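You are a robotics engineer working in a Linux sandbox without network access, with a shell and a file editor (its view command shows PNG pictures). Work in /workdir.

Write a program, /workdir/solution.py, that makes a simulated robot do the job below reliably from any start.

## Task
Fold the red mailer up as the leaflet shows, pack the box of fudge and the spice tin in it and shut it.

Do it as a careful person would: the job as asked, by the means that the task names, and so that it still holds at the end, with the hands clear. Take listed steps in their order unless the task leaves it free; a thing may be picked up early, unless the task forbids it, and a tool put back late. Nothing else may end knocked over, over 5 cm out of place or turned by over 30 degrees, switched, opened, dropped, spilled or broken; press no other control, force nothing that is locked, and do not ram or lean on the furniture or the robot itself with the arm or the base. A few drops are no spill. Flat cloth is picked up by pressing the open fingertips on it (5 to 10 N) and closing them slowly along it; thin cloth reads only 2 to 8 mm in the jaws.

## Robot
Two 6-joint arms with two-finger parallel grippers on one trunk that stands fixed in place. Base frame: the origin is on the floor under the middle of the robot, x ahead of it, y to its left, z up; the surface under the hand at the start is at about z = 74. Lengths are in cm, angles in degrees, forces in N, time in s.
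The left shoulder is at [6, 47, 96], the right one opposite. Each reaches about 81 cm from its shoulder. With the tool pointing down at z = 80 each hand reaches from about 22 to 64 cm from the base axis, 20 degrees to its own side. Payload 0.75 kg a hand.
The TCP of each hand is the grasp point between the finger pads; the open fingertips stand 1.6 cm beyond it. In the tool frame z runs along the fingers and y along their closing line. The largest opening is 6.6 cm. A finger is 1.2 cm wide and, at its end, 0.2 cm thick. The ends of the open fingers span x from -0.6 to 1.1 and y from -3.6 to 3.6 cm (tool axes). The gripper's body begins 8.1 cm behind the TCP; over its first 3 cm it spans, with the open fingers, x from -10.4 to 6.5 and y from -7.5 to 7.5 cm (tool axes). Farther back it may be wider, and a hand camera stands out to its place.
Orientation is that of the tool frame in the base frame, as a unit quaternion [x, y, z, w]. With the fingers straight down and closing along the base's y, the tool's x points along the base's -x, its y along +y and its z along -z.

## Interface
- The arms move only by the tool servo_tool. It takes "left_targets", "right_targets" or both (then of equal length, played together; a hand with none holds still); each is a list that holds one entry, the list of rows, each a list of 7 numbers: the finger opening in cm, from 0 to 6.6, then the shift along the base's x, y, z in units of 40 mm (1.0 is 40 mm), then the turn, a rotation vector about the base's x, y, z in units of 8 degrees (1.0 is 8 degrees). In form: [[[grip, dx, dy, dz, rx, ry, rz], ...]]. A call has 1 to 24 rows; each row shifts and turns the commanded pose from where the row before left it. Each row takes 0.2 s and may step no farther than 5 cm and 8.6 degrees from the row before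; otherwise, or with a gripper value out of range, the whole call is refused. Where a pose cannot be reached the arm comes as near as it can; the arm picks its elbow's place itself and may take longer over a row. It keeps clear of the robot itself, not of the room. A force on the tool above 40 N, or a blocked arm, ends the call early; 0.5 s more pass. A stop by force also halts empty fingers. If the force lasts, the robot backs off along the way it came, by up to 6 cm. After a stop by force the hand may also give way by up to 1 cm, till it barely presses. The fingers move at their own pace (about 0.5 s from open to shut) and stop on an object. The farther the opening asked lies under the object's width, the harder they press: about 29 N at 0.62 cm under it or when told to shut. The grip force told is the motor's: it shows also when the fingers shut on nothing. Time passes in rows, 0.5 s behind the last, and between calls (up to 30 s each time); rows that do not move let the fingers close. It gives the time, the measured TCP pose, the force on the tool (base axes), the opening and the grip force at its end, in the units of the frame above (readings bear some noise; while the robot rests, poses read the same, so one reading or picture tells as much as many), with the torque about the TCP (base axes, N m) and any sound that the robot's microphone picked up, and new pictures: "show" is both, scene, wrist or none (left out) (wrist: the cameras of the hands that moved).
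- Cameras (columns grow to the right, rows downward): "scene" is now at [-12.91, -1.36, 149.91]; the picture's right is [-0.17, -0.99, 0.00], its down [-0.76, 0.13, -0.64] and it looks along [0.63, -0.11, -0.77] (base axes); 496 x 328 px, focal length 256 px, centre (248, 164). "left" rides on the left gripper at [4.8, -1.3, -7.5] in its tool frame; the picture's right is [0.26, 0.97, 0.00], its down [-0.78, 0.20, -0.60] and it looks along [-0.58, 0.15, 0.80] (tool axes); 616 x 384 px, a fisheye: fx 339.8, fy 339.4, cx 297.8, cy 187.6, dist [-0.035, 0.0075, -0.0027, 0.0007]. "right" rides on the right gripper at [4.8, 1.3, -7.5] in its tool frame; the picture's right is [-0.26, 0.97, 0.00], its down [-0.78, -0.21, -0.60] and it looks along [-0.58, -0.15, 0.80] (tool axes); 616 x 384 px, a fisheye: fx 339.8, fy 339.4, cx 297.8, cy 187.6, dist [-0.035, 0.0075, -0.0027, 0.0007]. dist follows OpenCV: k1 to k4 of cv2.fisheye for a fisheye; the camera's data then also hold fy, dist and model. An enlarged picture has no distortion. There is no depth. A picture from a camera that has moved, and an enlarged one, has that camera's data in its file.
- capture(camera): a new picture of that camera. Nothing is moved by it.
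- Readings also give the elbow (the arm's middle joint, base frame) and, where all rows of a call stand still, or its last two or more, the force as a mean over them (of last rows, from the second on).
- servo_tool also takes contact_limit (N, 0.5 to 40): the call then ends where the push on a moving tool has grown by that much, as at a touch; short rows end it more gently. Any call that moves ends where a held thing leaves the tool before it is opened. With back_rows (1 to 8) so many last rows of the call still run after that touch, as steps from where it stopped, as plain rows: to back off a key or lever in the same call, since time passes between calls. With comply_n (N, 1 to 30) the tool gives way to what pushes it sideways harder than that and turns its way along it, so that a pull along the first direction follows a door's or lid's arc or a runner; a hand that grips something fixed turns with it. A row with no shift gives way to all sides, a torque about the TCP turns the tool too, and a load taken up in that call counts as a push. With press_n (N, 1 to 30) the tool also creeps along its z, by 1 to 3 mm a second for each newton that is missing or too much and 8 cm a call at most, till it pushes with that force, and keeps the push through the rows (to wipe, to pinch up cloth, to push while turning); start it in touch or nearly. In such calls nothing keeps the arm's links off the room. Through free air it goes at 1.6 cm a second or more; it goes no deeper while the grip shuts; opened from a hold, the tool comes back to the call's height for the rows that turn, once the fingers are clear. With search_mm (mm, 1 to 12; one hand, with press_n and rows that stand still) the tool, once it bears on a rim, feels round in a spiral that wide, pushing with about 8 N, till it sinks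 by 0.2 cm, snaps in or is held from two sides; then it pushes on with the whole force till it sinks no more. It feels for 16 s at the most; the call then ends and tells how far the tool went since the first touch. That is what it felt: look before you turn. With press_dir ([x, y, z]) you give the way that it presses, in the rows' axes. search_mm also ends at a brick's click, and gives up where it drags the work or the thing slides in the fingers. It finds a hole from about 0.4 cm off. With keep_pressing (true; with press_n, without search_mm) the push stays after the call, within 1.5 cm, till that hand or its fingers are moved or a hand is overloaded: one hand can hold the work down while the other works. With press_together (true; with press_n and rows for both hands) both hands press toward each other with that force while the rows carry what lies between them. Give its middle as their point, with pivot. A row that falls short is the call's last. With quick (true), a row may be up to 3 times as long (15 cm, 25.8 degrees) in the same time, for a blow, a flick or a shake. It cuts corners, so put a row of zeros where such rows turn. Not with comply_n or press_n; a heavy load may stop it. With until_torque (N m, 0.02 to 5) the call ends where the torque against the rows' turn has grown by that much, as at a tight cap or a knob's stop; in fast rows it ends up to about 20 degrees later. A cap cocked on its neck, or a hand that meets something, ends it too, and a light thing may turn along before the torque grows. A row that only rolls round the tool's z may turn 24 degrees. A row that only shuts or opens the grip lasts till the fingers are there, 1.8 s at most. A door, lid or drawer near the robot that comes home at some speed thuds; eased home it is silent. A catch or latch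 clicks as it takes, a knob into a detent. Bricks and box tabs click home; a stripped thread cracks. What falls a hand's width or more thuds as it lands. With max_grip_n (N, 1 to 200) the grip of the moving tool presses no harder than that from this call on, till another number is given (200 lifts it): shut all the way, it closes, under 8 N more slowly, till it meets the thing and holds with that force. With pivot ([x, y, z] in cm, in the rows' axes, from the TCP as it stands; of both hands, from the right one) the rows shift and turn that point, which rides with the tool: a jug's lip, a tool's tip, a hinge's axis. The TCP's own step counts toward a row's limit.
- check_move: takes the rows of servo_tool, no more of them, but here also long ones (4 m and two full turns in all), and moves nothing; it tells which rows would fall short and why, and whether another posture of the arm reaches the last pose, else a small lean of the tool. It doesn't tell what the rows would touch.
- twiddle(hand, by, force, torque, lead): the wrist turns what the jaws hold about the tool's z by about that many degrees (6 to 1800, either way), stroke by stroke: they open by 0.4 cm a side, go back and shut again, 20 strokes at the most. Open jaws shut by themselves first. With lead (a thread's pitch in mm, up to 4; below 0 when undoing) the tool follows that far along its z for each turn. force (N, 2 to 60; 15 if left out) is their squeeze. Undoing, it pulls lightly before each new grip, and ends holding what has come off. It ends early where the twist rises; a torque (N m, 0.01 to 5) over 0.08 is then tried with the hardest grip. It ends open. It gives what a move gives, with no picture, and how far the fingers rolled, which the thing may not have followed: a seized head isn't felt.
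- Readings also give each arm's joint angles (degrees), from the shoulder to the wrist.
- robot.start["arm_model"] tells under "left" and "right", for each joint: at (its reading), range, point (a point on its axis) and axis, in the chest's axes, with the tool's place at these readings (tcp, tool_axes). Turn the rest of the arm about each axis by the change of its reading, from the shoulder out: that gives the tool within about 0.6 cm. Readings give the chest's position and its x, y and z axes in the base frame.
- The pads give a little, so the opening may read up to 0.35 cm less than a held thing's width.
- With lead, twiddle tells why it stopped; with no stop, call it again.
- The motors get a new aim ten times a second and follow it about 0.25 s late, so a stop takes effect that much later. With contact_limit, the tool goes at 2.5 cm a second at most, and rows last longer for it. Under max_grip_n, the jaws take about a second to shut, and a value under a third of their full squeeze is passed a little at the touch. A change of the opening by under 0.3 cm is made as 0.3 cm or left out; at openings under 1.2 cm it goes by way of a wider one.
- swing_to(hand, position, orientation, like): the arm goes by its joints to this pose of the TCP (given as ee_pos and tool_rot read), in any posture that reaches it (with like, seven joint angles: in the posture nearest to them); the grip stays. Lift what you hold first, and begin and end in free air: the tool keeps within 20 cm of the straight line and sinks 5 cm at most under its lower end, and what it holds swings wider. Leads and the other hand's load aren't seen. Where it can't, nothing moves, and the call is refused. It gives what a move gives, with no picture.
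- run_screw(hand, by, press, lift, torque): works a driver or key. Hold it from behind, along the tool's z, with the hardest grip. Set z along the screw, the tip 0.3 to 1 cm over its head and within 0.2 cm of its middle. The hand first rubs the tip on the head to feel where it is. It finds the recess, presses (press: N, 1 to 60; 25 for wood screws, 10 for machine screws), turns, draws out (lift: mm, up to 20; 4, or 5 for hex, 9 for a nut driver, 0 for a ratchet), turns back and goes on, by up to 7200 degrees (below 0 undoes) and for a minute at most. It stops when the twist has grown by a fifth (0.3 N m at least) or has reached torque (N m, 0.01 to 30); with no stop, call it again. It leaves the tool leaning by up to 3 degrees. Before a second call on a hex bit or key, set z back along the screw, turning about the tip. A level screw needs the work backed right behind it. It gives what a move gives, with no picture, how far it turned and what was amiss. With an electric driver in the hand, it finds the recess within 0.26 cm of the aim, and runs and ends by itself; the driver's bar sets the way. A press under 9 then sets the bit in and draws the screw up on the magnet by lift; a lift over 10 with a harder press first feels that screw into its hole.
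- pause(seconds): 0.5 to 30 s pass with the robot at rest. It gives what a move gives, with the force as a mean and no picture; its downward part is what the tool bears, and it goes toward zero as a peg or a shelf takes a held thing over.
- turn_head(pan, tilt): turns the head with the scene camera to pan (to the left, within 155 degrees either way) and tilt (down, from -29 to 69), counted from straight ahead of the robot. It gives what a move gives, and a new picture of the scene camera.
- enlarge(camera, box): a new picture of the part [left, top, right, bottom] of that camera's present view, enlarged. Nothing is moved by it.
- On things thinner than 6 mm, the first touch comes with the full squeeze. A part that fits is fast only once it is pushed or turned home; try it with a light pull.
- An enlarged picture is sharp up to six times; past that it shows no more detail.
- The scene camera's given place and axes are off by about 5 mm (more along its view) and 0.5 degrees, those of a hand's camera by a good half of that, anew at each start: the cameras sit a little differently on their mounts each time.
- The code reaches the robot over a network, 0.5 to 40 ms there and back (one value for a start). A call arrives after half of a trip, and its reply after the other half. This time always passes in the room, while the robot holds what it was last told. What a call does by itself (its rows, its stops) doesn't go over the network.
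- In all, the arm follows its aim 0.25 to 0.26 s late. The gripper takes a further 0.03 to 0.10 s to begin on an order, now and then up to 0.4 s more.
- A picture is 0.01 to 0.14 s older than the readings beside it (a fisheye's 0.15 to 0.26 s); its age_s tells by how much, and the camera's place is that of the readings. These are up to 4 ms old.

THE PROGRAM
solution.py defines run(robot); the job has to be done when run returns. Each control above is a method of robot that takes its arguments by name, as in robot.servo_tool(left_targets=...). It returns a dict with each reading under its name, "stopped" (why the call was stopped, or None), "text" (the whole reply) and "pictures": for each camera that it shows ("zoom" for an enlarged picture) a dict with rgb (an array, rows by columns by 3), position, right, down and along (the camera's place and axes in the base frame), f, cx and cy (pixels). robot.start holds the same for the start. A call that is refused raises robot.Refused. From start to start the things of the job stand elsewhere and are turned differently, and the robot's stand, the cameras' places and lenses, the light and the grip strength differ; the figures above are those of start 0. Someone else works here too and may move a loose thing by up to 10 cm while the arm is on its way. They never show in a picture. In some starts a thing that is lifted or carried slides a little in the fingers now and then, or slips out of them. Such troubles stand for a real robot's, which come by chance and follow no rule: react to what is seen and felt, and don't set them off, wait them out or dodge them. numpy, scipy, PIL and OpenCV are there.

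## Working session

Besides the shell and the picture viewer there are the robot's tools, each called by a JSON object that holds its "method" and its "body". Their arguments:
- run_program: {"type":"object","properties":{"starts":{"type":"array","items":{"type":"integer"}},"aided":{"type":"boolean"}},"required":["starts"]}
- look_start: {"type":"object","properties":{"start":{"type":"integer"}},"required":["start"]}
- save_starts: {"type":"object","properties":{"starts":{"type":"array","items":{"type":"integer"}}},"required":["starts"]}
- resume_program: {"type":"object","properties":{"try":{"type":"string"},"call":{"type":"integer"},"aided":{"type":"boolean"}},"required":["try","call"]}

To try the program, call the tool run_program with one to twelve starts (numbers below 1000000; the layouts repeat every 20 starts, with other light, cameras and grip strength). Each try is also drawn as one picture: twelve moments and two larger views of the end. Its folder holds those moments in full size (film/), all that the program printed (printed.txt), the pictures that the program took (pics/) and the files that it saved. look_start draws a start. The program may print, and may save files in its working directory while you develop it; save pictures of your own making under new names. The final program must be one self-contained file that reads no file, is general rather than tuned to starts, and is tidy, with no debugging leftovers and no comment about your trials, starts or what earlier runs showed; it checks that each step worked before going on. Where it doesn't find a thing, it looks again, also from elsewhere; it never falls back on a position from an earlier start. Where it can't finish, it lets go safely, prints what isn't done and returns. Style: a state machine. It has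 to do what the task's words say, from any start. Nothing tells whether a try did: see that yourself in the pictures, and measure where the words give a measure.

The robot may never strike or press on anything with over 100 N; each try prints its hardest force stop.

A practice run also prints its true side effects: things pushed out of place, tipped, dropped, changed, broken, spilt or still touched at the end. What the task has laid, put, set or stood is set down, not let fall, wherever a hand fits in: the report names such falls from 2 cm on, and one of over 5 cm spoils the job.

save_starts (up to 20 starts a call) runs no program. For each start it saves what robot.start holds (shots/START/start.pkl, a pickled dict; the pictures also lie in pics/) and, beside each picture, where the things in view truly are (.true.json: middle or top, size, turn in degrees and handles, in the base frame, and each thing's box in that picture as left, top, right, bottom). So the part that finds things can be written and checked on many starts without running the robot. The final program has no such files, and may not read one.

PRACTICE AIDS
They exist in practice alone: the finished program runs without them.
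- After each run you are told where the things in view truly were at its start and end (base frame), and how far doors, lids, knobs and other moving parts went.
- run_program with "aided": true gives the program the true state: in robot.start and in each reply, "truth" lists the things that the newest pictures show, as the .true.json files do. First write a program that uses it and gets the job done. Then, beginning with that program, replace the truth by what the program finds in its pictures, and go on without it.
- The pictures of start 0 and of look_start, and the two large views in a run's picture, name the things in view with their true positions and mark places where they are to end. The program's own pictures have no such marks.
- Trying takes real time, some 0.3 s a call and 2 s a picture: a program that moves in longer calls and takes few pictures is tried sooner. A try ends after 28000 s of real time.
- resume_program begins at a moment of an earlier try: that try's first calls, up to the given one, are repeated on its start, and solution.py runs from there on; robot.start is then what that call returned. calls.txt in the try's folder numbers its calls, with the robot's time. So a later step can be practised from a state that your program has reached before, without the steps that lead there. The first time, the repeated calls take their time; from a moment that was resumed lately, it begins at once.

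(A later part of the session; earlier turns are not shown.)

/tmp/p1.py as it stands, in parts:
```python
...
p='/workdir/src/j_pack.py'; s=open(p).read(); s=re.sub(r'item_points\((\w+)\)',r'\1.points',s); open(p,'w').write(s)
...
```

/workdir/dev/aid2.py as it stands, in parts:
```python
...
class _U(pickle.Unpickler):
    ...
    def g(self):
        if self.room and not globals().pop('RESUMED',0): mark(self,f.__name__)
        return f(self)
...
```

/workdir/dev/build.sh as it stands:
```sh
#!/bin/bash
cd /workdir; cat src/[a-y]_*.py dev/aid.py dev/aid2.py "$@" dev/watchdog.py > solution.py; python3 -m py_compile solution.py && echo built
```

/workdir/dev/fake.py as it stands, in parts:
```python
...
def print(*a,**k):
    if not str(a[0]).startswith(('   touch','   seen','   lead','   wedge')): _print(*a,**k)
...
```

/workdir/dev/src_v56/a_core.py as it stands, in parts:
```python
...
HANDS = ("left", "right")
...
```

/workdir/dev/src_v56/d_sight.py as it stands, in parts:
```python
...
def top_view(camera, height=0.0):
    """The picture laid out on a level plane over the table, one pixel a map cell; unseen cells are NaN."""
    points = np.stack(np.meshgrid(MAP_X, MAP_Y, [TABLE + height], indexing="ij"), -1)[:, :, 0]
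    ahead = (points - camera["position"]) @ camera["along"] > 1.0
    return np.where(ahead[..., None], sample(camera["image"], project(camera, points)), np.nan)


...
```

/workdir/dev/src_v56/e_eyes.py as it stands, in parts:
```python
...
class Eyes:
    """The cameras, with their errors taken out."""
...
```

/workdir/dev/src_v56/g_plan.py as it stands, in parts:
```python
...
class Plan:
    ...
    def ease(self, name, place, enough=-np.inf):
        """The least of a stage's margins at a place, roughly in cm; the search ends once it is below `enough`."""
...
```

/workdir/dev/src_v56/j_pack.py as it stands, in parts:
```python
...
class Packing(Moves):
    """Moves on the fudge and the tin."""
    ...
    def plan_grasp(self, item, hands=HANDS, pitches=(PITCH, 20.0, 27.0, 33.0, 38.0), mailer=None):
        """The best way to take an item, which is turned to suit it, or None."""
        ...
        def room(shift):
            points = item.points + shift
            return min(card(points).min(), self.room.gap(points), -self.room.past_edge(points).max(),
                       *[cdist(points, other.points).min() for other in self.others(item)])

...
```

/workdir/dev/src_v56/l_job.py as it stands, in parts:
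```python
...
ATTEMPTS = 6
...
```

```bash
cd /workdir; cat src/d_sight.py; ls dev; cat dev/fk.sh
```

```text
# --------------------------------------------------------------------------
# Finding the blank, the free table and the things to pack
# --------------------------------------------------------------------------
CELL = 0.5
MAP_X, MAP_Y = np.arange(10, 90, CELL), np.arange(-55, 70, CELL)
TABLE_COLOUR = np.array([140.0, 168.0, 152.0])


def is_even(view):
    """Which cells of a map show no pattern and no sharp edge."""
    light = np.log(np.nan_to_num(view[..., 1]) + 4).astype("f4")
    return cv2.blur(np.abs(light - cv2.blur(light, (5, 5))), (3, 3)) < 0.035


def is_cream(rgb):
    return (rgb[..., 0] > 0.89 * rgb[..., 1]) & (rgb[..., 0] < 1.35 * rgb[..., 1]) & (rgb[..., 1] > 100) & ~is_green(rgb)


def is_blue(rgb):
    return (rgb[..., 2] > 1.22 * rgb[..., 1] + 6) & (rgb[..., 2] > 1.3 * rgb[..., 0])


def shade(rgb):
    """Hue and brightness, on scales that do not depend on the exposure."""
    logs = 100 * np.log(rgb + 8)
    return logs - logs[..., 1:2] * [1.0, 0.6, 1.0]


def top_view(camera, height=0.0):
    """The picture laid out on a level plane over the table, one pixel a map cell; unseen cells are NaN."""
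    points = np.stack(np.meshgrid(MAP_X, MAP_Y, [TABLE + height], indexing="ij"), -1)[:, :, 0]
    ahead = (points - camera["position"]) @ camera["along"] > 1.0
    return np.where(ahead[..., None], sample(camera["image"], project(camera, points)), np.nan)


def stamp(outlines, yaw, radius):
    """Some outlines, turned, as a square of map cells round their origin."""
    half = int(radius / CELL)
    fine = np.zeros((4 * (2 * half + 1),) * 2, np.uint8)
    for outline in outlines:
        cells = (np.array(outline) @ rot_z(yaw)[:2, :2].T / CELL + half + 0.5) * 4 - 0.5
        cv2.fillPoly(fine, [np.round(cells[:, ::-1] * 16).astype(np.int32)], 255, shift=4)
    return cv2.resize(fine, None, fx=0.25, fy=0.25, interpolation=cv2.INTER_AREA).astype("f4") / 255


def grown(cells, by):
    size = 2 * int(round(by / CELL)) + 1
    return cv2.dilate(cells, cv2.getStructuringElement(cv2.MORPH_ELLIPSE, (size, size)))


def overlap(cells, shape):
    """For each place of a stamp on the map, the sum of the cells below it."""
    return cv2.filter2D(np.nan_to_num(cells).astype("f4"), -1, shape, borderType=cv2.BORDER_CONSTANT)


def best_place(yaws, scores):
    """(score, x, y, yaw) at the peak of the maps scores(yaw)."""
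    peaks = [(cv2.minMaxLoc(scores(yaw)), yaw) for yaw in yaws]
    (_, score, _, (column, row)), yaw = max(peaks, key=lambda peak: peak[0][1])
    return score, MAP_X[row], MAP_Y[column], float(yaw)


def find_mailer(camera, mailer, turn):
    """Where on the table the mailer lies, turned by `turn` at most from how it was, or None."""
    view, eye = top_view(camera), camera["position"]
    red, other = is_red(view), is_backdrop(view)

    def scores(yaw):
        corners = Mailer(mailer.x, mailer.y, yaw, mailer.angles).corners()
        shadows = [eye + (points - eye) * (TABLE - eye[2]) / (points[:, 2:] - eye[2]) - mailer.at(0, 0) for points in corners]
        shape = stamp([shadow[:, :2] for shadow in shadows], 0, 36)
        return (overlap(red, 2 * shape - grown(shape, 2.5)) - overlap(other, shape)) / shape.sum()

    yaw = best_place(mailer.yaw + np.arange(-turn, turn + 1, 6), scores)[3]
    score, x, y, yaw = best_place(np.arange(yaw - 4, yaw + 5), scores)
    return Mailer(x, y, wrap(yaw + 90) - 90, mailer.angles) if score > 0.3 else None


def table_gains(picture, blank):
    """Factors that give the table round the blank its usual colour, or None."""
    points, _, normals = blank.edges(picture["position"], blank.silhouette(picture["position"]))
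    colours = sample(picture["image"], project(picture, np.array([points + gap * normals for gap in (1.5, 3, 5)]))).reshape(-1, 3)
    green, warmth = tints(colours)
    colours = colours[(green > 0.05) & (np.abs(warmth) < 0.45) & (colours[:, 1] > 70) & (colours[:, 1] < 250)]
    return TABLE_COLOUR / np.median(colours, 0) if len(colours) > 40 else None


Goods = namedtuple("Goods", "name outline width height squeeze colour")
FUDGE = Goods("box of fudge", ((4.9, 2.6), (-4.9, 2.6), (-4.9, -2.6), (4.9, -2.6)), 5.2, 1.9, 7.0, is_cream)
TIN = Goods("spice tin", tuple((2.8 * cosd(a), 2.8 * sind(a)) for a in range(0, 360, 10)), 5.6, 1.9, 12.0, is_blue)


class Item:
    """One of the goods, with its middle at p and its axes R; the fingers close along its y."""

    def __init__(self, goods, p, R):
        self.goods, self.p, self.R = goods, np.asarray(p, float), R

    @classmethod
    def lying(cls, goods, x, y, yaw):
        return cls(goods, [x, y, TABLE + goods.height / 2], rot_z(yaw))

    @property
    def yaw(self):
        return np.degrees(np.arctan2(self.R[1, 0], self.R[0, 0]))

    @property
    def corners(self):
        return self.p + np.pad(self.goods.outline, ((0, 0), (0, 1))) @ self.R.T

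    @property
    def points(self):
        """Points along its upper and lower rim."""
        rim = np.array([a + (b - a) * f for a, b, _ in outline_edges(self.goods.outline)
                        for f in np.arange(0, 1, 1 / np.ceil(np.linalg.norm(b - a)))])
        return self.p + np.concatenate([np.c_[rim, np.full(len(rim), z * self.goods.height)] for z in (-0.5, 0.5)]) @ self.R.T

    def changed(self, x):
        """Shifted by x[:3] and turned by x[3:], both in its own axes."""
        return Item(self.goods, self.p + self.R @ x[:3], self.R @ from_rotvec(x[3:]))

    def silhouette(self, eye):
        """Points, tangents and outward directions along the outline that an eye above sees, in the item's axes."""
        eye, rim = (eye - self.p) @ self.R, []
        for a, b, normal in outline_edges(self.goods.outline):
            facing = normal @ (eye[:2] - a) > 0
            count = max(1, int(np.linalg.norm(b - a) / 0.3))
            rim += [((*(a + (b - a) * f), self.goods.height * (0.5 - facing)), (*(b - a), 0), (*normal, -1.0 * facing))
                    for f in (np.arange(count) + 0.5) / count]
        return np.swapaxes(np.array(rim), 0, 1)


def disc(point, radius):
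    return np.hypot(MAP_X[:, None] - point[0], MAP_Y - point[1]) < radius


def find_item(camera, goods, region):
    """Where one of the goods lies within some map cells, or None."""
    view = top_view(camera, 0.7 * goods.height)
    like, table = goods.colour(view), is_green(view) | is_red(view)
    hidden = ~(like | table) & ~(view.max(-1) > 95)
    _, labels, sizes, _ = cv2.connectedComponentsWithStats(like.astype(np.uint8), connectivity=4)
    large = like & (sizes[labels, cv2.CC_STAT_AREA] * CELL**2 > 160)

    def scores(yaw):
        shape = stamp([goods.outline], yaw, 9)
        ring = grown(shape, 2.5) - grown(shape, 1.0)
        area = shape.sum() - 0.7 * np.minimum(overlap(hidden, shape), 0.5 * shape.sum())
        fill = overlap(like - 0.5 * large, shape) / area
        if goods is TIN:
            fill = np.minimum(fill + overlap(view.min(-1) > 130, stamp([np.array(goods.outline) * 0.7], 0, 9)) / area, 4 * fill)
        around = (0.4 * overlap(table, ring) - overlap(like, ring)) / ring.sum()
        return ((fill - overlap(table, shape) / area + around) * region).astype("f4")

    score, *place = best_place(range(0, 180, 8) if goods is FUDGE else [0], scores)
    SCORES.append((score, *place))  # dev
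    return Item.lying(goods, *place) if score > (0.7 if goods is FUDGE else 0.55) else None


SCORES = []  # dev


def fit_item(camera, item, doubt):
    """The item moved so that its outline lies on the edges in a picture, or None."""
    x, like = np.zeros(6), item.goods.colour
    pixels = camera["f"] / np.linalg.norm(item.p - camera["position"])
    size = 2 * int(0.17 * pixels) + 1
    camera = {**camera, "image": cv2.morphologyEx(camera["image"], cv2.MORPH_CLOSE, cv2.getStructuringElement(cv2.MORPH_ELLIPSE, (size, size)))}

    def beyond(rgb):
        return (~like(rgb) | (rgb[..., 1] < 120) & (rgb[..., 1] > rgb[..., 0])) & ~(is_hand(rgb) & (rgb[..., 2] > 0.92 * rgb[..., 1])) & ~is_blue(rgb)

    def misfit(y):
        seen = item.changed(y)
        return ((project(camera, seen.p + points[found] @ seen.R.T) - edge) * across).sum(1) / max(0.7, 0.15 * reach * pixels)

    for reach in [r for r in (1.6, 1.1, 0.7, 0.4, 0.25, 0.25) if r <= 1.6 * max(doubt[:3])]:
        seen = item.changed(x)
        points, tangents, outward = seen.silhouette(camera["position"])
        found, edge, across = find_edges(camera, seen.p + points @ seen.R.T, tangents @ seen.R.T, outward @ seen.R.T, int(np.clip(reach * pixels, 3, 60)),
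                                         like, beyond, shade)
        if len(found) < 0.25 * len(points):
            return None
        x, _, errors = robust_fit(misfit, x, np.maximum(doubt, 1e-3), (1.5,))
    return item.changed(x) if np.median(np.abs(errors)) < 1.6 else None


def footprint(outlines):
    """The map cells below some outlines."""
    cells = np.zeros((len(MAP_X), len(MAP_Y)), np.uint8)
    for outline in outlines:
        cv2.fillPoly(cells, [np.round((np.asarray(outline)[:, 1::-1] - [MAP_Y[0], MAP_X[0]]) / CELL).astype(np.int32)], 1)
    return cells


class Distances:
    """How far places lie outside some map cells; below 0 inside them."""

    def __init__(self, cells):
        outside, inside = (cv2.distanceTransform(np.pad(part.astype(np.uint8), 1, constant_values=edge), cv2.DIST_L2, 5)[1:-1, 1:-1]
                           for part, edge in ((cells == 0, 1), (cells > 0, 0)))
        self.values = CELL * np.minimum(outside - inside, 200)

    def __call__(self, points):
        cells = np.round((np.asarray(points)[..., :2] - [MAP_X[0], MAP_Y[0]]) / CELL).astype(int)
        return self.values[tuple(np.moveaxis(np.clip(cells, 0, np.array(self.values.shape) - 1), -1, 0))]


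class Room:
    """The table top, and the things on it that must be left alone."""

    def __init__(self, camera, blank, items=()):
        view, below = top_view(camera), footprint(blank.corners())
        own = grown(below, 1.0) | grown(footprint([item.corners for item in items]), 2.5)
        green = is_green(view)
        bare = cv2.morphologyEx((green & is_even(view)).astype(np.uint8), cv2.MORPH_OPEN, np.ones((5, 5), np.uint8))
        labels = cv2.connectedComponents(bare | grown(own, 2.0), connectivity=4)[1]
        table = (grown(bare * (labels == np.bincount(labels[below > 0]).argmax()), 1.0) > 0) & green | (below > 0) & is_red(view)
        self.past_edge = Distances(cv2.fillConvexPoly(np.zeros_like(below), cv2.convexHull(cv2.findNonZero(table.astype(np.uint8))), 1))
        other = ~green & (own == 0)
        things = other & ((self.past_edge.values < -1.0) | (view.max(-1) > 95) & (MAP_X[:, None] > 50))
        self.to_things = Distances(grown(cv2.morphologyEx(things.astype(np.uint8), cv2.MORPH_OPEN, np.ones((7, 7), np.uint8)), 1.0) & other)
        self.top = (self.past_edge.values < 0) & (MAP_X[:, None] < 76)

    def gap(self, points):
        """How far some points keep from the things on the table."""
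        return float((self.to_things(points) + 0.15 * np.clip(points[:, 2] - TABLE, 0, 15)).min()) - CELL / 2
aid.py
aid2.py
build.sh
cal1.py
cal2.py
cal3.py
cal4.py
e0.py
e1.py
e10.py
e11.py
e12.py
e13.py
e14.py
e15.py
e16.py
e2.py
e20.py
e3.py
e4.py
e5.py
e6.py
e7.py
e8.py
e9.py
ed.py
fake.py
fake2.py
feas.py
feas2.py
feas3.py
final.py
fit1.py
fit2.py
fit3.py
fk.sh
fk2.py
flaps.py
fudge.py
gr.py
kin.py
l.sh
lib0.py
lidease.py
lidmap.py
lids.py
lids2.py
lids3.py
log.sh
model.py
mont.py
movers.py
off.py
old
packs.py
plat.pkl
rect.py
seats.py
src_v44
src_v46
src_v47
src_v48
src_v50
src_v52
src_v53
src_v54
src_v54a
src_v55
src_v56
state
t_col.py
t_col2.py
t_col3.py
t_col4.py
t_col5.py
t_find.py
t_flap.py
t_lid.py
t_plan.py
t_room.py
t_sight.py
t_terms.py
top.py
top2.py
tops.py
tops2.py
tops3.py
tops4.py
views.py
watchdog.py
#!/bin/bash
# fk.sh A B: fake runs in two processes
cd /workdir
OMP_NUM_THREADS=1 timeout 560 python3 dev/fake.py "$1" > /tmp/fa.txt 2>&1 &
OMP_NUM_THREADS=1 timeout 560 python3 dev/fake.py "$2" > /tmp/fb.txt 2>&1
wait; cat /tmp/fa.txt /tmp/fb.txt | cut -c1-200
```

```bash
cd /workdir; cat dev/fake.py; cat dev/t_plan.py | head -60; cat dev/aid.py | head -80; ls runs/062_start1032/pics/*.png | head -40 | xargs -n1 basename | tr '\n' ' '
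```

```text
# kinematic stand-in for the robot, to catch program, reach and clearance errors offline
exec(open('/workdir/dev/t_room.py').read().split("if __name__")[0])
import traceback
V=len(sys.argv)>2
class Fake:
    def __init__(s,start):
        s.start=start; s.t=0; s.r={k:v for k,v in s.start.items() if k!='pictures'}; s.n=0
        s.pose={h:(np.array(s.r[h+'_ee_pos']),Rotation.from_quat(s.r[h+'_tool_rot']).as_matrix()) for h in HANDS}
        s.reset()
    def reset(s): s.mingap=9; s.minplat=9; s.minroom=9; s.minjoint=99; s.near={}; s.hi=[]; s.edge=0
    def reply(s):
        for h in HANDS: s.r[h+'_ee_pos']=list(s.pose[h][0]); s.r[h+'_tool_rot']=list(Rotation.from_matrix(s.pose[h][1]).as_quat())
        s.n+=1; return {**s.r,'t':round(s.t,1),'stopped':None,'text':''}
    def servo_tool(s,left_targets=None,right_targets=None,**kw):
        T={'left':left_targets,'right':right_targets}; n=len((left_targets or right_targets)[0]); assert n<=24
        for k in range(n):
            for h in HANDS:
                if T[h]:
                    r=np.array(T[h][0][k]); assert np.linalg.norm(r[1:4])*4<5 and np.linalg.norm(r[4:])*8<8.6 and 0<=r[0]<=6.6,r
                    s.pose[h]=(s.pose[h][0]+4*r[1:4],from_rotvec(8*r[4:])@s.pose[h][1]); s.r[h+'_grip_width']=r[0]
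                    if kw.get('press_n') and k==0:
                        p,R=s.pose[h]; z=(p+R@TIP)[2]-TABLE-CARD-0.5*abs(R[2,0])-(r[0]/2+0.1)*abs(R[2,1])
                        if 0<z<1.5: s.pose[h]=(p-z*UP,R)
            P=[(*s.pose[h],s.r[h+'_grip_width']) for h in HANDS]; s.mingap=min(s.mingap,hands_gap(*P)); s.minplat=min(s.minplat,*map(platform_gap,P))
            s.minjoint=min(s.minjoint,*[joint_margin(inverse(h,*s.pose[h])) for h in HANDS])
            if J.room: s.minroom=min(s.minroom,*[J.room.gap(hand_cloud(p)) for p in P])
            if J.load: c=P[HANDS.index(J.load.hand)][0]+P[HANDS.index(J.load.hand)][1]@J.load.held.p; s.hi.append(c[2]-TABLE-0.95); s.edge+=J.room.past_edge(c)>-1
            for h,p in zip(HANDS,P):
                for it in J.items.values():
                    if T[h]:
                        d=distance_to_hand(it.points,p)
                        if d<0.3: s.near[h[0]+':'+it.goods.name]=round(min(d,s.near.get(h[0]+':'+it.goods.name,9)),1)
                if V and T[h] and J.mailer:
                    for nm,(R,t) in J.mailer.panel_poses().items():
                        if R[2,2]<0.9:
                            d=distance_to_hand(PANEL_GRID[nm]@R.T+t,p)-CARD/2
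                            if d<0.4: s.near[h[0]+':'+nm]=round(min(d,s.near.get(h[0]+':'+nm,9)),1)
        s.t+=0.2*n+0.5; return s.reply()
    def pause(s,seconds): s.t+=seconds; return s.reply()
STICTION[:]=0
sag=lambda h,q: np.zeros(6)
_print=print
def print(*a,**k):
    if not str(a[0]).startswith(('   touch','   seen','   lead','   wedge')): _print(*a,**k)
def fnote(self,tag=''):
    bad=fake.mingap<0.5 or fake.minplat<0.9 or fake.minroom<0.3 or fake.minjoint<2 or fake.near
    if tag=='set down': print('   carry rows',len(fake.hi),'high',sum(h>4.9 for h in fake.hi),'max',round(max(fake.hi),1),'edge',fake.edge,''.join(str(int(min(h,9))) for h in fake.hi[::2]))
    if V or bad: print('  ',tag,'t',round(fake.t),'gap',round(fake.mingap,1),'plat',round(fake.minplat,1),'room',round(fake.minroom,1),'joint',round(fake.minjoint),fake.near or '',f1([self.mailer.x,self.mailer.y,self.mailer.yaw]))
    fake.reset()
    if tag=='dragged': self.rig.clicks+=1
    if tag=='sliding': global SL; SL+=1
    if tag=='drawn': L=sys._getframe(1).f_locals; I=L['item']; WORLD[I.goods]=Item(I.goods,I.p+(L['way'][-1][0]+L['way'][-1][1]@TIP-L['way'][0][0]-L['way'][0][1]@TIP),I.R); print('   drawn',L['hand'],f1(I.p),f1(WORLD[I.goods].p))
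    if tag=='transferred': L=sys._getframe(1).f_locals; WORLD[L['spot'].goods]=L['spot']
Moves.note=fnote
def flift(self,hand,fold,last,force):
    first=max(0,edge_angle(self.mailer,fold))
    self.rig.line(hand,*[finger_at(self.mailer,fold,a,0,min(1.2,fold.length*sind(first)-0.3)*(first>0)+0.3*(first==0)*-1) for a in np.linspace(first,last,4)]); self.note('lifted'); return True
Folding.lift_edge=flift
def flook(self,*a,**k): global LOOKS; LOOKS+=1+len(a)
Moves.look=flook
Moves.check_pinch=lambda *a: None
Packing.sight_from=lambda s,h,i,r: i
Packing.holds=lambda *a: True
Packing.see_load=lambda s: None
Packing.find_goods=lambda s: s.search([g for g in PACKED if g not in s.items and g not in s.packed]) if any(g not in s.items and g not in s.packed for g in PACKED) else None
def fsearch(self,wanted):
    self.rig.travel(ASIDE)
    for g in wanted: self.items[g]=WORLD[g]
Packing.search=fsearch
Eyes.turn_head=lambda s,*a: cam
Eyes.scene=lambda s: cam
Eyes.calibrate=lambda s,b,a: b
_rec=Job.recover
def frec(self):
    tb=sys.exc_info()[2]
    while tb.tb_next: tb=tb.tb_next
    L=tb.tb_frame.f_locals
    if 0:
        print('   route',L['hand'],'need',f1(L['need']),*[f1(p[0])+f1(self.rig[L['hand']].joints(*p[:2]),0) for p in (L['start'],L['goal'])])
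        for p in L['way']: print('     ',f1(p[0]),f1(p[1][:,0]),f1([hands_gap(p,L['other']),platform_gap(p),self.mailer.clearance([p]),self.room.gap(hand_cloud(p))]))
    print('   at',' > '.join(f'{f.name}' for f in traceback.extract_tb(sys.exc_info()[2])[1:])); raise StopIteration
Job.recover=frec
Eyes.hand=lambda s,h: None
Packing.seen_in_box=lambda *a: True
def fsee(s):
    s.seen=getattr(s,"seen",0)+1; a=(37 if n%2 else 54) if s.seen<3 else 2 if s.seen==3 else 90
    s.expect({"lid":float(a),"flap":65.0}); return a
Closing.see_lid=fsee
Eyes.overview=lambda s: cam
best_match=lambda o,c: o[0]
for n in eval(sys.argv[1]):
    S,cam,m,items,room=start_room(n); WORLD={i.goods:i for i in items}; fake=Fake(S); J=Job(Rig(fake)); LOOKS=SL=0; t0=time.time()
    print('== layout',n,f1([m.x,m.y,m.yaw]))
    try: J.run()
    except StopIteration: pass
    print('   t',round(fake.t),'calls',fake.n,'pics',LOOKS,'slides',SL,'cpu',round(time.time()-t0),flush=True)
import sys; ARGS=sys.argv[1:]
exec(open('/workdir/dev/t_room.py').read().split("if __name__")[0])
tiles=[]
for n in map(int,ARGS) if ARGS else range(20):
    S,cam,m,items,room=start_room(n); t0=time.time(); P=Plan(rig,room); t1=time.time(); sw=P.swept(m); D=Distances(sw)
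    print(n,' '.join(f"{p.x:.0f},{p.y:.0f},{p.yaw:.0f}[{P.ease(k,p):.1f}]" for k,p in P.places.items()),f'{t1-t0:.1f}s {time.time()-t1:.1f}s',[round(float(D(i.corners).min()),1) for i in items],flush=True)
    im=draw(cam,room,1.5); c=cv2.resize(sw[::-1,::-1],None,fx=1.5,fy=1.5,interpolation=cv2.INTER_NEAREST); cv2.drawContours(im,cv2.findContours(c,cv2.RETR_LIST,cv2.CHAIN_APPROX_NONE)[0],-1,(0,255,255),1)
    tiles.append(im); cv2.putText(im,str(n),(3,15),0,0.6,(0,255,255),2)
tiles+=[0*tiles[0]]*(-len(tiles)%4)
cv2.imwrite('/tmp/top.png',np.vstack([np.hstack(tiles[i:i+4]) for i in range(0,len(tiles),4)]))

# ---- development aids
import os, pickle, json
np.set_printoptions(precision=2, suppress=True, linewidth=220)
NUM=int(os.getcwd().split('start')[-1].split('_')[0]) if 'start' in os.getcwd() else 0
NAMES={'front wall':'front','back wall':'back','lid':'lid','tuck flap':'flap'}
for _w,_s in (('left','L'),('right','R')):
    for _a,_b in (('back ear','back ear'),('front ear','front ear'),('outer wall','outer'),('wall top','top'),('inner wall','inner'),('lid wing','wing')): NAMES[f'{_w} {_a}']=f'{_b} {_s}'
def truth(r): return {NAMES.get(t['name'].replace('red mailer ',''),t['name']):t for t in (r or {}).get('truth',[])}
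def true_mailer(r):
    T=truth(r); m=T['red mailer']; return Mailer(*m['centre'][:2],m['yaw'],{n:t['now'] for n,t in T.items() if 'now' in t})
SEEN={}
def f1(v,n=1): return '('+' '.join(f'{x:.{n}f}' for x in np.atleast_1d(v))+')'
def report(r,tag=''):
    T=truth(r); o=tag
    if 'red mailer' in T:
        m=T['red mailer']; M=(*m['centre'],m['yaw'],m['tilt'])
        if SEEN.get('M')!=M: o+=f" || M={M}"; SEEN['M']=M
    for n in sorted(T):
        if 'now' in T[n] and abs(T[n]['now']-SEEN.get(n,0))>0.6: o+=f" | {n} {T[n]['now']}"; SEEN[n]=T[n]['now']
    print(o)
def say(rig,tag='',hands=HANDS):
    o=f"{tag} t={rig.time}"
    for h in hands:
        a=rig[h]; p=a.tips
        if np.linalg.norm(p-SEEN.get(h,0))>0.12 or abs(a.width-SEEN.get(h+'g',0))>0.15:
            o+=f" | {h[0]} {f1(p-[0,0,TABLE],2)} e{f1(a.pose[0]-a.target[0],2)} F{f1(a.force,0)} g{a.width:.2f}"; SEEN[h]=p; SEEN[h+'g']=a.width
    return o
000_left.png 000_right.png 000_scene.png 001_scene.png 002_left.png 002_right.png 003_left.png 003_right.png 005_left.png 005_right.png 006_left.png 006_right.png 008_left.png 008_right.png 011_zoom.png 012_zoom.png 014_zoom.png 015_zoom.png 016_zoom.png 017_scene.png 023_left.png 025_left.png 043_scene.png 049_left.png 051_left.png 072_scene.png 078_left.png 080_left.png 099_scene.png 1003_left.png 1005_left.png 1020_scene.png 1025_left.png 1027_left.png 1043_scene.png 1048_left.png 1050_left.png 105_left.png 1066_scene.png 1071_left.png 
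```

```bash
cd /workdir; cat src/e_eyes.py; cat src/h_moves.py
```

```text
Fit = namedtuple("Fit", "mailer shifts counts mismatch")


class Eyes:
    """The cameras, with their errors taken out."""

    def __init__(self, rig):
        self.rig = rig
        self.head = None
        self.shift = np.zeros(6)
        self.gains = dict.fromkeys(("scene", *HANDS), 1.0)

    def turn_head(self, pan, tilt):
        self.head, self.shift = smoothed(self.rig.call("turn_head", pan=pan, tilt=tilt)["pictures"]["scene"]), np.zeros(6)
        return self.head

    def scene(self):
        return shifted(smoothed(self.rig.call("capture", camera="scene")["pictures"]["scene"], self.gains["scene"]), self.shift)

    def zoom(self, centre, radius):
        """An enlarged picture round a point."""
        camera, (rows, columns) = shifted(self.head, self.shift), self.head["rgb"].shape[:2]
        x, y = project(camera, centre)
        r = camera["f"] * radius / ((centre - camera["position"]) @ camera["along"])
        box = [max(0, x - 1.5 * r), max(0, y - r), min(columns, x + 1.5 * r), min(rows, y + r)]
        picture = self.rig.call("enlarge", camera="scene", box=[int(round(b)) for b in box])["pictures"]["zoom"]
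        return shifted(smoothed(picture, self.gains["scene"]), self.shift)

    def overview(self):
        return self.zoom(np.array([38.0, 0.0, TABLE]), 42)

    def hand(self, hand):
        picture = smoothed(self.rig.call("capture", camera=hand)["pictures"][hand], self.gains[hand])
        return self.rig[hand].camera(picture, self.rig[hand].q)

    def calibrate(self, blank, aside):
        """Look at the flat blank from several sides with both hands, which end at the poses `aside`; returns where it lies."""
        rig, centre = self.rig, blank.at(0, 2)
        self.shift, self.gains, views = np.zeros(6), dict.fromkeys(self.gains, 1.0), []
        for roll, inward, ahead, height in ((0, 0, 0, 90), (55, 0, 10, 86), (55, 25, -10, 88), (-35, 10, -15, 85), (-35, -15, 15, 89)):
            goals = {}
            for hand in HANDS:
                s = -MIRROR[hand]
                R = rot_x(-s * inward) @ rot_y(ahead) @ rot_z(-s * roll) @ tool_frame(-UP, [0, 1, 0])
                p = np.array([max(centre[0] - 1 - 3 * (roll < 0), PLATFORM_EDGE + 8), centre[1] + s * (16 if roll > 0 else 12), height])
                for _ in range(30):
                    if rig[hand].can_reach([(p, R, OPEN)], 6):
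                        break
                    p = p + unit((np.array([36, 26 * s, height]) - p))
                goals[hand] = (p, R, OPEN)
            rig.travel(goals, settle=2, show="wrist")
            views += [(hand, rig[hand].q.copy(), smoothed(rig.reply["pictures"][hand])) for hand in HANDS]
        rig.travel(aside)
        views.append(("scene", None, self.zoom(blank.at(0, 7), 24)))
        for name in self.gains:
            gains = [table_gains(picture, blank) for own, _, picture in views if own == name]
            self.gains[name] = np.median([g for g in gains if g is not None] or [np.ones(3)], 0)
        blank, self.shift, good = calibrate(rig, [(name, q, smoothed(picture, self.gains[name])) for name, q, picture in views], blank)
        print("   calibration", good)  # dev
        if min(good["left"], good["right"]) < 3 or not good["scene"]:
            raise Trouble("could not calibrate the cameras on the blank")
        return blank

    def fit_mailer(self, mailer, views, slack, loose):
        """Fit the mailer to a new enlarged picture and some hands' views; returns what `track` does, and the mismatch."""
        cameras = [self.zoom(mailer.at(0, 5, 2), 20), *views]
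        for name, doubt in loose.items():
            if doubt > 6:
                mailer = scan(mailer, cameras, name, 2.5 * doubt)
        doubts = [[0.03] * 6] + [[0.2] * 3 + [0.15] * 3] * len(views)
        mailer, shifts, counts = track(mailer, cameras, doubts, slack, {name: min(doubt, 6) for name, doubt in loose.items()})
        return Fit(mailer, shifts, counts, mismatch(mailer, cameras[0]))

    def follow_mailer(self, mailer, hands, slack, loose):
        """Where the mailer is now; each hand that looks also corrects its own place."""
        views = [self.hand(hand) for hand in hands]
        fit = self.fit_mailer(mailer, views, slack, loose)
        if fit.counts[0] < 95 or fit.mismatch > 0.12:
            print("   poor fit", fit.counts, f1(fit.mismatch, 2))  # dev
            found = find_mailer(self.scene(), mailer, 42)
            if found:
                fit = max(fit, self.fit_mailer(found, views, 1.5, loose), key=lambda fit: fit.counts[0])
        self.last = fit[1:]  # dev
        if fit.counts[0] < 55:
            raise Trouble("lost sight of the mailer")
        for hand, view, shift, count in zip(hands, views, fit.shifts[1:], fit.counts[1:]):
            arm = self.rig[hand]
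            if count >= 25:
                arm.base = arm.base + shift[:3] + np.cross(np.radians(shift[3:]), arm.tips - view["position"])
        return fit.mailer


# --------------------------------------------------------------------------
# Getting the hands to the mailer, holding it and moving it about
# --------------------------------------------------------------------------
ASIDE = {hand: (np.array([27.0, -50.0 * s, 97.0]), tool_frame(-UP, [0, 1, 0]), OPEN) for hand, s in MIRROR.items()}


class Moves:
    """What both hands do at every stage."""

    def __init__(self, rig):
        self.rig, self.eyes = rig, Eyes(rig)
        self.mailer = self.room = self.plan = None

    def expect(self, angles):
        self.mailer = self.mailer.changed(angles=angles)

    def look(self, *hands, slack=0.8, loose=()):
        """Bring the mailer's place and its loose creases up to date; with little slack it must not have moved far."""
        before = self.mailer
        self.mailer = self.eyes.follow_mailer(before, hands, slack, dict(loose))
        if slack < 1.0 and apart(before, self.mailer) > 4.0:
            raise Trouble("the mailer is not where it was")

    def rest_pose(self, hand):
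        s = -MIRROR[hand]
        return np.array([31.0, 5.0 + 27.0 * s, 95.0]), hand_frame([0, 0, 0], [1, 0, 0], [0, -s, 0]), self.rig[hand].grip

    def rise(self, *hands, height=84.0, **options):
        """Up until the fingertips are at a height: straight, or slanting as little as the other hand and the arms' reach allow."""
        low = [self.rig[hand] for hand in hands if self.rig[hand].tips[2] < height - 0.5]
        for ahead, aside in ((0, 0), (0, 0.15), (0.2, 0.15), (0, 0.4), (0.4, 0.4), (0, 0.8)) if low else ():
            ways = {arm.hand: through([arm.pose, moved(arm.pose, (height - arm.tips[2]) * np.array([ahead, -aside * MIRROR[arm.hand], 1.0]))], 2.5) for arm in low}
            if not self.rig.hindrance(ways):
                self.rig.follow(ways, free=True, **options)
                return
        if low:
            raise Trouble("found no way up for the hands")

    def leeway(self, pose, other):
        """How far a hand keeps from the other hand, the robot's platform, the mailer and the things on the table."""
        return min(hands_gap(pose, other), platform_gap(pose), self.mailer.clearance([pose]), self.room.gap(hand_cloud(pose)))

    def route(self, hand, goal, other=None, held=None):
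        """A way through free air, straight by the joints or round by some roomy poses.

        held is a carried item in the tool's axes; it is kept low, but clear of the table.
        """
        arm, other = self.rig[hand], other or self.rig[OTHER[hand]].pose
        start, s, load, card = arm.target, MIRROR[hand], held and held.points, self.mailer.standing()
        floor = min((p + R @ TIP)[2] for p, R, _ in (start, goal)) - 0.5

        def aloft(pose):
            p, R, _ = pose
            return moved(pose, UP * max(0.0, floor - (p + R @ TIP)[2], TABLE + 2.3 - (p + load @ R.T)[:, 2].min() if held else 0.0))

        def leeway(pose):
            if not held:
                return self.leeway(pose, other)
            points = pose[0] + load @ pose[1].T
            return min(self.leeway(moved(pose, 0, held.goods.width), other), cdist(points, card).min(), self.room.gap(points))

        need = min(1.8, leeway(start) - 0.3, leeway(goal) - 0.3)
        shifts = [(0, 0, 0), (0, 0, 4), (0, 0, 8), (-1, -7 * s, 3), (-2, -14 * s, 6), (-7, 0, 4), (-14, 0, 6), (-4, 7 * s, 4), (-6, 18 * s, 6)]
        shifts += [(0, -4 * s, 0), (3, -8 * s, 0), (-4, -4 * s, 0)] if held else []
        poses = [moved(end, np.array(shift)) for end in (start, goal) for shift in shifts] + [self.rest_pose(hand)]
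        last, rest = len(shifts), len(poses) - 1

        @lru_cache(maxsize=None)
        def leg(a, b):
            if a == b:
                return []
            if b == last or arm.can_reach([poses[b]]):
                way = [aloft(pose) for pose in arm.joint_way(poses[b], poses[a])]
                if all(leeway(pose) > need and joint_margin(arm.joints(*pose[:2])) > -2 for pose in way):
                    return way + way[-1:] * (b != last)
            return None

        def length(chain):
            return sum(np.linalg.norm((poses[a][0] - poses[b][0]) * [1, 1, 4 if held else 1]) + 2 * (a != b) for a, b in zip(chain, chain[1:]))

        for chain in sorted(((0, a, *middle, last + b, last) for a in range(last) for b in range(last) for middle in ((), (rest,))), key=length):
            if all(leg(a, b) is not None for a, b in zip(chain, chain[1:])):
                return [pose for a, b in zip(chain, chain[1:]) for pose in leg(a, b)]
        raise Trouble(f"found no free way for the {hand} hand")

    def travel(self, goals):
        """Move hands through free air, together where their ways keep apart."""
        if len(goals) == 2:
            try:
                ways = {hand: self.route(hand, goals[hand], goals[OTHER[hand]]) for hand in HANDS}
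            except Trouble:
                ways = None
            if ways and min(hands_gap(*[way[min(k, len(way) - 1)] for way in ways.values()]) for k in range(max(map(len, ways.values())))) > 2:
                self.rig.follow(ways, free=True)
                return
        for hand in sorted(goals, key=lambda hand: -hands_gap(goals[hand], self.rig[OTHER[hand]].pose)):
            self.rig.follow({hand: self.route(hand, goals[hand])}, free=True)

    def withdraw(self, *hands):
        self.rise(*hands)
        goals = {hand: self.rest_pose(hand) for hand in hands}
        self.travel({hand: goal for hand, goal in goals.items() if steps_between(self.rig[hand].pose, goal, 2.0, 8.0) > 1})

    def come_down(self, poses, above=0.7, height=83.0):
        """Bring hands from above to a little over some poses."""
        self.travel({hand: moved(pose, UP * max(above + 1, height - (pose[0] + pose[1] @ TIP)[2])) for hand, pose in poses.items()})
        for gap, step in ((above + 1, 2.5), (above, 0.6)):
            self.rig.follow({hand: through([self.rig[hand].target, moved(pose, UP * gap)], step) for hand, pose in poses.items()}, free=True)

    def push_down(self, hand, force, **options):
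        """Push straight down; the soft arm needs a command that slants toward its shoulder for that."""
        return self.rig.press(hand, force, unit(-UP + 0.3 * toward_shoulder(hand, self.rig[hand].tips)), **options)

    def hold_down(self, hand, force):
        """From a light touch, build up a push that lasts."""
        for _ in range(3):
            if not (self.push_down(hand, force / 2, rows=4) or self.push_down(hand, force, keep_pressing=True)):
                return
        raise Trouble(f"the {hand} hand could not hold the mailer down")

    def touch(self, hand, wedged=False):
        """Lower the fingertips onto flat card, and correct the hand's own height by that; wedged fingers may stop short."""
        arm = self.rig[hand]
        for _ in range(3):
            self.push_down(hand, 4)
            R = arm.pose[1]
            error = TABLE + CARD - (arm.tips[2] - 0.5 * abs(R[2, 0]) - (arm.width / 2 + 0.1) * abs(R[2, 1]))
            print("   touch", hand, f1(error, 2))  # dev
            if error > -0.9 - wedged:
                arm.base[2] += np.clip(error, -0.5 if wedged else -0.9, 0.8)
                return
        raise Trouble(f"something is in the way of the {hand} fingertips")

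    def open_fingers(self, hand, opening):
        """Open the fingers, and only then lift the limit on their squeeze."""
        pose = moved(self.rig[hand].target, 0, opening)
        self.rig.follow({hand: [pose]}, settle=2)
        self.rig.follow({hand: [pose]}, max_grip_n=200)

    def let_go(self, hand, opening=None, height=84.0):
        """Take the load off a hand, open it and lift it clear; one that points sideways first draws back."""
        arm = self.rig[hand]
        if arm.force[2] > 12:
            self.push_down(hand, 3)
        if opening is not None:
            self.open_fingers(hand, opening)
        backward = -arm.pose[1][:, 2]
        if backward[2] < 0.6:
            self.rig.line(hand, moved(arm.pose, 9 * backward), free=True)
        self.rise(hand, height=height)

    def pin(self, pin):
        """Hold the base down with shut fingertips."""
        self.come_down({pin.hand: pinning(self.mailer, pin)}, above=0.5)
        self.touch(pin.hand)
        self.hold_down(pin.hand, 21)
        self.note("pinned")

    def clamp(self, hand):
        """Pinch what stands between the fingers, with their tips pressed on the base."""
        self.push_down(hand, 4)
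        self.rig[hand].grip = SHUT
        self.push_down(hand, 5, rows=8, max_grip_n=200)
        self.hold_down(hand, 18)
        self.note("clamped")

    def check_pinch(self, hand, what, layers):
        if not layers * CARD - 0.2 < self.rig[hand].width < layers * CARD + 0.45:
            raise Trouble(f"the {hand} hand missed {what}")

    def carry(self, hands, stage):
        """Slide the mailer to a stage's place with the hands that pinch it."""
        m, goal = self.mailer, self.plan.places[stage]
        if apart(m, goal) < 0.6:
            return
        holds = [(hand, self.rig[hand].target) for hand in hands]
        places = self.plan.way(m, goal, holds)
        ways = {hand: [carried(pose, m, place) for place in places[1:]] for hand, pose in holds}
        for free in set(HANDS) - set(hands):
            if min(hands_gap(pose, self.rig[free].pose) for pose in ways[OTHER[free]]) < 1.5:
                self.withdraw(free)
        self.rig.follow(ways, settle=2)
        self.mailer = places[-1]
        self.note("carried")

    def slide_ways(self, places):
        """A way for a fingertip of each hand on flat card, along as many of some places as the hands can follow."""
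        m, options = places[0], {hand: [] for hand in HANDS}
        spots = [("base", 0, 0), ("lid", 0, 17), ("flap", 0, 25)] + [(f"{name} {side}", s * u, v) for side, s in SIDES.items()
                                                                     for name, u, v in (("outer", 12, 0), ("inner", 19, 0), ("wing", 10.5, 17.5))]
        panels = m.panel_poses()
        for name, *spot in spots + [("base", -5.5, 0.5), ("base", 5.5, 0.5)]:
            points = [place.at(*spot, CARD) for place in places]
            for hand in HANDS if panels[name][0][2, 2] > 0.998 else ():
                for lean, turn in ((0, 0), (15, 0), (30, 0), (42, 0), (0, 45), (15, 45), (30, 45)):
                    poses = [tips_at(point, hand_frame(lean * back, np.cross(UP, camera), camera))
                             for point in points for back in [toward_shoulder(hand, point)] for camera in [rot_z(-MIRROR[hand] * turn) @ back]]
                    count = next((k for k, (point, pose) in enumerate(zip(points, poses)) if self.room.past_edge(point) > -1.0
                                  or self.room.gap(hand_cloud(pose)) < 1.5 or not self.rig[hand].can_reach([pose, moved(pose, 9 * UP)], 5)), len(poses))
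                    if count > 2 and m.clearance([poses[0], poses[0]]) > 1.0:
                        options[hand].append((40.0 * count / len(poses) - 0.1 * lean - 0.02 * turn, spot, poses[:count]))
        pairs = sorted(((min(a[0], b[0]) + 0.6 * min(np.hypot(*np.subtract(a[1], b[1])), 32), a[2], b[2])
                        for a in options["left"] for b in options["right"]), key=lambda pair: -pair[0])
        for _, left, right in pairs:
            both = list(zip(left, right))
            if all(a[0][1] > b[0][1] and hands_gap(a, b) > 2.5 for a, b in both[::4] + both[-1:]):
                return {"left": left[:len(both)], "right": right[:len(both)]}
        raise Trouble("found no way to slide the blank")

    def slide(self, goal):
        """Slide the blank toward a place with a fingertip of each hand on it."""
        rig, ways = self.rig, self.slide_ways(self.plan.way(self.mailer, goal))
        self.come_down({hand: ways[hand][0] for hand in HANDS}, above=1.5)
        self.look()
        rig.follow({hand: through([rig[hand].target, moved(ways[hand][0], 0.5 * UP)], 0.6) for hand in HANDS}, free=True)
        for hand in HANDS:
            self.touch(hand)
            self.push_down(hand, 9)
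        before = np.array([rig[hand].tips for hand in HANDS])
        ways = {hand: [moved(pose, UP * (rig[hand].tips[2] - TABLE - CARD)) for pose in ways[hand][1:]] for hand in HANDS}
        for _ in range(4):
            rig.follow(ways, settle=1, press_n=9, press_dir=[0.0, 0.0, -1.0])
            self.note("sliding")
            if max(np.linalg.norm((ways[hand][-1][0] - rig[hand].pose[0])[:2]) for hand in HANDS) < 0.3:
                break
            ways = {hand: through([rig[hand].pose, ways[hand][-1]], 0.5) for hand in HANDS}
        after = np.array([rig[hand].tips for hand in HANDS])
        turn = wrap(np.degrees(np.angle(complex(*(after[0] - after[1])[:2]) / complex(*(before[0] - before[1])[:2]))))
        centre = after.mean(0) + rot_z(turn) @ (self.mailer.at(0, 0) - before.mean(0))
        self.mailer = Mailer(centre[0], centre[1], self.mailer.yaw + turn, self.mailer.angles)
        self.withdraw(*HANDS)

    def move_box(self, stage):
        """Take the box by a finished side wall and slide it to a stage's place."""
        m = self.mailer
        for side, hand in HAND_OF.items():
            pose = wall_pinch(m, side, 4.0, 4.6)
            ends = [pose, carried(pose, m, self.plan.places[stage])]
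            if m.angles["inner " + side] > 80 and self.rig[hand].can_reach(ends + [moved(end, 6 * UP) for end in ends]):
                self.come_down({hand: pose}, above=0.0, height=84.0)
                self.rig.follow({hand: [moved(pose, 0, SHUT)]}, settle=4, max_grip_n=200)
                self.check_pinch(hand, "the side wall", 3)
                self.look(slack=1.2)
                self.carry([hand], stage)
                self.let_go(hand, 3.0)
                self.withdraw(hand)
                return
        raise Trouble("cannot reach the box to move it")

    def bring(self, stage):
        """See to it that the mailer lies where a stage can be done."""
        for _ in range(12):
            if self.plan.suits(stage, self.mailer):
                return
            self.withdraw(*HANDS)
            if self.mailer.angles["inner L"] > 80:
                self.move_box(stage)
            else:
                self.slide(self.plan.places[stage])
            self.look(slack=1.5)
        raise Trouble("could not bring the mailer into reach")
```

```bash
cd /workdir; cp solution.py dev/final_v56.py; cat dev/aid2.py | head -70; cat dev/t_room.py | head -50; cat dev/watchdog.py
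```

```text
_report=report
def report(r,tag=''):
    T=truth(r)
    for n in ('box of fudge','spice tin'):
        if n in T:
            M=(*T[n]['centre'],T[n].get('yaw'),T[n].get('tilt'))
            if SEEN.get(n)!=M: tag+=f' || {n[-3:]}={M}'; SEEN[n]=M
    _report(r,tag)
def _note(self,tag):
    o=say(self.rig,tag)
    if tag in globals().get('PICTURES',()) or globals().get('PICTURES')=='all': self.eyes.zoom(self.mailer.at(0,4,3),17)
    report(self.rig.reply,o)
_look=Moves.look
def _look2(self,*hands,**k):
    old=self.mailer
    try: _look(self,*hands,**k)
    finally:
        m=self.mailer; sh,cnt,mis=getattr(self.eyes,'last',([],[],0)); T=truth(self.rig.reply); M=T.get('red mailer')
        o=f"   look {''.join(h[0] for h in hands)} {m.x:.2f} {m.y:.2f} {m.yaw:.1f} moved {m.x-old.x:.2f} {m.y-old.y:.2f} {m.yaw-old.yaw:.1f} n={cnt} mis={mis:.2f} "+' '.join(f1(s[:3],2) for s in sh[1:])
        if M: o+=f" ERR {m.x-M['centre'][0]:.2f} {m.y-M['centre'][1]:.2f} {wrap(m.yaw-M['yaw']):.1f}"
        o+=' '+', '.join(f"{n} {m.angles[n]:.0f}/{T.get(n,{}).get('now','?')}" for n in k.get('loose') or {})
        report(self.rig.reply,o)
Moves.note=_note; Moves.look=_look2
CALLS=[0]
class _P(pickle.Pickler):
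    def persistent_id(self,o):
        if o is FUDGE: return 'FUDGE'
        if o is TIN: return 'TIN'
        if o is ROBOT: return 'ROBOT'
        if isinstance(o,type) and globals().get(o.__name__) is o: return o.__name__
class _U(pickle.Unpickler):
    def persistent_load(self,pid): return globals()[pid]
def mark(J,tag):
    rig=J.rig; rig.call('pause',seconds=0.5); t=rig.reply['t']; m=J.mailer
    print('#### MARK',tag,'t',t,'call',CALLS[0],'wall',round(time.time()-T0),'cpu',round(time.process_time()),m and f1([m.x,m.y,m.yaw]),flush=True); rig.reply=None
    with open(f'/workdir/dev/state/{NUM}_{t:.1f}.pkl','wb') as f: _P(f).dump((J,tag,CALLS[0]))
import time, glob, functools
T0=time.time()
def _marked(f):
    @functools.wraps(f)
    def g(self):
        if self.room and not globals().pop('RESUMED',0): mark(self,f.__name__)
        return f(self)
    return g
STATES=[n for n,f in vars(Job).items() if callable(f) and f.__doc__ and f.__doc__[0].islower()]
for _n in STATES: setattr(Job,_n,_marked(getattr(Job,_n)))
def run(robot):
    global ROBOT,RESUMED
    ROBOT=robot; t=robot.start['t']
    if t==0: J=Job(Rig(robot))
    else:
        f=min(glob.glob(f'/workdir/dev/state/{NUM}_*.pkl'),key=lambda f: abs(float(f.split('_')[-1][:-4])-t)); print('resuming',f,t)
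        J,tag,CALLS[0]=_U(open(f,'rb')).load(); J.rig.reply=robot.start; RESUMED=1
        for a in J.rig.arms.values(): a.read(robot.start)
        if 'on_resume' in globals(): on_resume(J)
        first=J.survey
        def again():
            del J.survey
            return getattr(J,tag)
        J.survey=again
    J.run(); print('END t',J.rig.time,'calls',CALLS[0],'wall',round(time.time()-T0))
_call=Rig.call
def _logged(self,tool,**a):
    r=_call(self,tool,**a); CALLS[0]+=1
    odd=[l for l in r.get('text','').split('\n') if l.strip() and not any(l.startswith(k) for k in ('t:','left_','right_','chest','head','left joints','right joints','picture','stops so far')) and 'it has an f, cx' not in l and l.strip()!='taken']
    if odd or globals().get('VERBOSE'):
        hs=[h for h in HANDS if h+'_targets' in a]
        print(f"   [{tool} t={r.get('t')} rows={len(a[hs[0]+'_targets'][0]) if hs else 0}]",*[f"{h[0]} tips={self[h].tips} F={self[h].force} g={self[h].width}" for h in hs],*['\n      >> '+l[:400] for l in odd])
    return r
exec(open('/workdir/dev/off.py').read())
import time
def things(n,c='scene'):
    return {t['name']:t for t in json.load(open(f'/workdir/shots/{n}/pics/000_{c}.true.json'))['things']}
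def start_room(n):
    S=pickle.load(open(f'/workdir/shots/{n}/start.pkl','rb')); T=things(n)|things(n,'right')
    cam=smoothed(S['pictures']['scene']); m=find_mailer(cam,Mailer(35,10,-90),180); g=table_gains(cam,m); cam=smoothed(S['pictures']['scene'],g)
    items=[Item.lying(G,*T[G.name]['centre'][:2],T[G.name]['yaw']) for G in (FUDGE,TIN)]
    # paint the hands out
    hand=cv2.dilate((is_hand(cam['image'])).astype(np.uint8),np.ones((5,5),np.uint8)); rows=project(cam,np.array([40,0,74.]))[1]; hand[int(rows):]=0
    from scipy.ndimage import distance_transform_edt
    idx=distance_transform_edt(hand,return_indices=True)[1]; cam['image']=cam['image'][idx[0],idx[1]]
    return S,cam,m,items,Room(cam,m,items)
def draw(cam,room,k=1.6):
    v=np.nan_to_num(top_view(cam)).clip(0,255).astype(np.uint8)[...,::-1].copy(); v[room.past_edge.values>0]//=3; v[room.to_things.values<=0]=(255,0,255)
    return cv2.resize(v[::-1,::-1],None,fx=k,fy=k,interpolation=cv2.INTER_NEAREST)
if __name__=='__main__':
    tiles=[]
    for n in range(20):
        S,cam,m,items,room=start_room(n); t=things(n)['red mailer']; print(n,np.round([m.x-t['centre'][0],m.y-t['centre'][1],m.yaw-t['yaw']],1),end='; ')
        tiles.append(draw(cam,room,1.5)); cv2.putText(tiles[-1],str(n),(3,15),0,0.6,(0,255,255),2)
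    cv2.imwrite('/tmp/top.png',np.vstack([np.hstack(tiles[i:i+4]) for i in range(0,len(tiles),4)]))

# ---- development watchdog
import signal, faulthandler, sys, traceback
_run=run
def run(robot):
    real=sys.stdout; sys.stdout=open('log.txt','w',buffering=1)
    limit=globals().get('WALL',900)
    def boom(*a): raise TimeoutError('wall limit')
    try:
        signal.signal(signal.SIGALRM,boom); signal.alarm(limit)
    except ValueError: print('no alarm')
    try: faulthandler.dump_traceback_later(limit+90,exit=True,file=open('hang.txt','w'))
    except Exception as e: print('no faulthandler',e)
    try: _run(robot)
    except BaseException: traceback.print_exc(file=sys.stdout)
    finally:
        signal.alarm(0); faulthandler.cancel_dump_traceback_later()
        if 'finish' in globals(): finish()
    sys.stdout.close(); sys.stdout=real
```

```bash
cd /workdir; cat > dev/e21.py <<'E'
WALL=900; ATTEMPTS=5
_ov=Eyes.overview
def _ov2(self):
    c=_ov(self); globals().setdefault('VIEW',c); return c
Eyes.overview=_ov2
_shift=Packing.shift; NS=[0]
def _shift2(self,item,keep_out):
    NS[0]+=1
    v=np.nan_to_num(top_view(VIEW)).clip(0,255).astype(np.uint8)[...,::-1].copy(); room=self.room
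    v[room.past_edge.values>0]//=3; v[room.to_things.values<=0]=(255,0,255)
    im=cv2.resize(v[::-1,::-1],None,fx=4,fy=4,interpolation=cv2.INTER_NEAREST)
    c=cv2.resize((keep_out.values<=0).astype(np.uint8)[::-1,::-1],None,fx=4,fy=4,interpolation=cv2.INTER_NEAREST)
    cv2.drawContours(im,cv2.findContours(c,cv2.RETR_LIST,cv2.CHAIN_APPROX_NONE)[0],-1,(0,255,255),1)
    cv2.imwrite(f'map{NS[0]}.png',im)
    print('places',' '.join(f"{p.x:.0f},{p.y:.0f},{p.yaw:.0f}[{self.plan.ease(k,p):.1f}]" for k,p in self.plan.places.items()))
    print('grasps',[(h,g and g.pitch) for h in HANDS for g in [self.plan_grasp(item,[h])]])
    if NS[0]>2: raise SystemExit
    _shift(self,item,keep_out)
Packing.shift=_shift2
E
dev/build.sh dev/e21.py
```

```text
built
```

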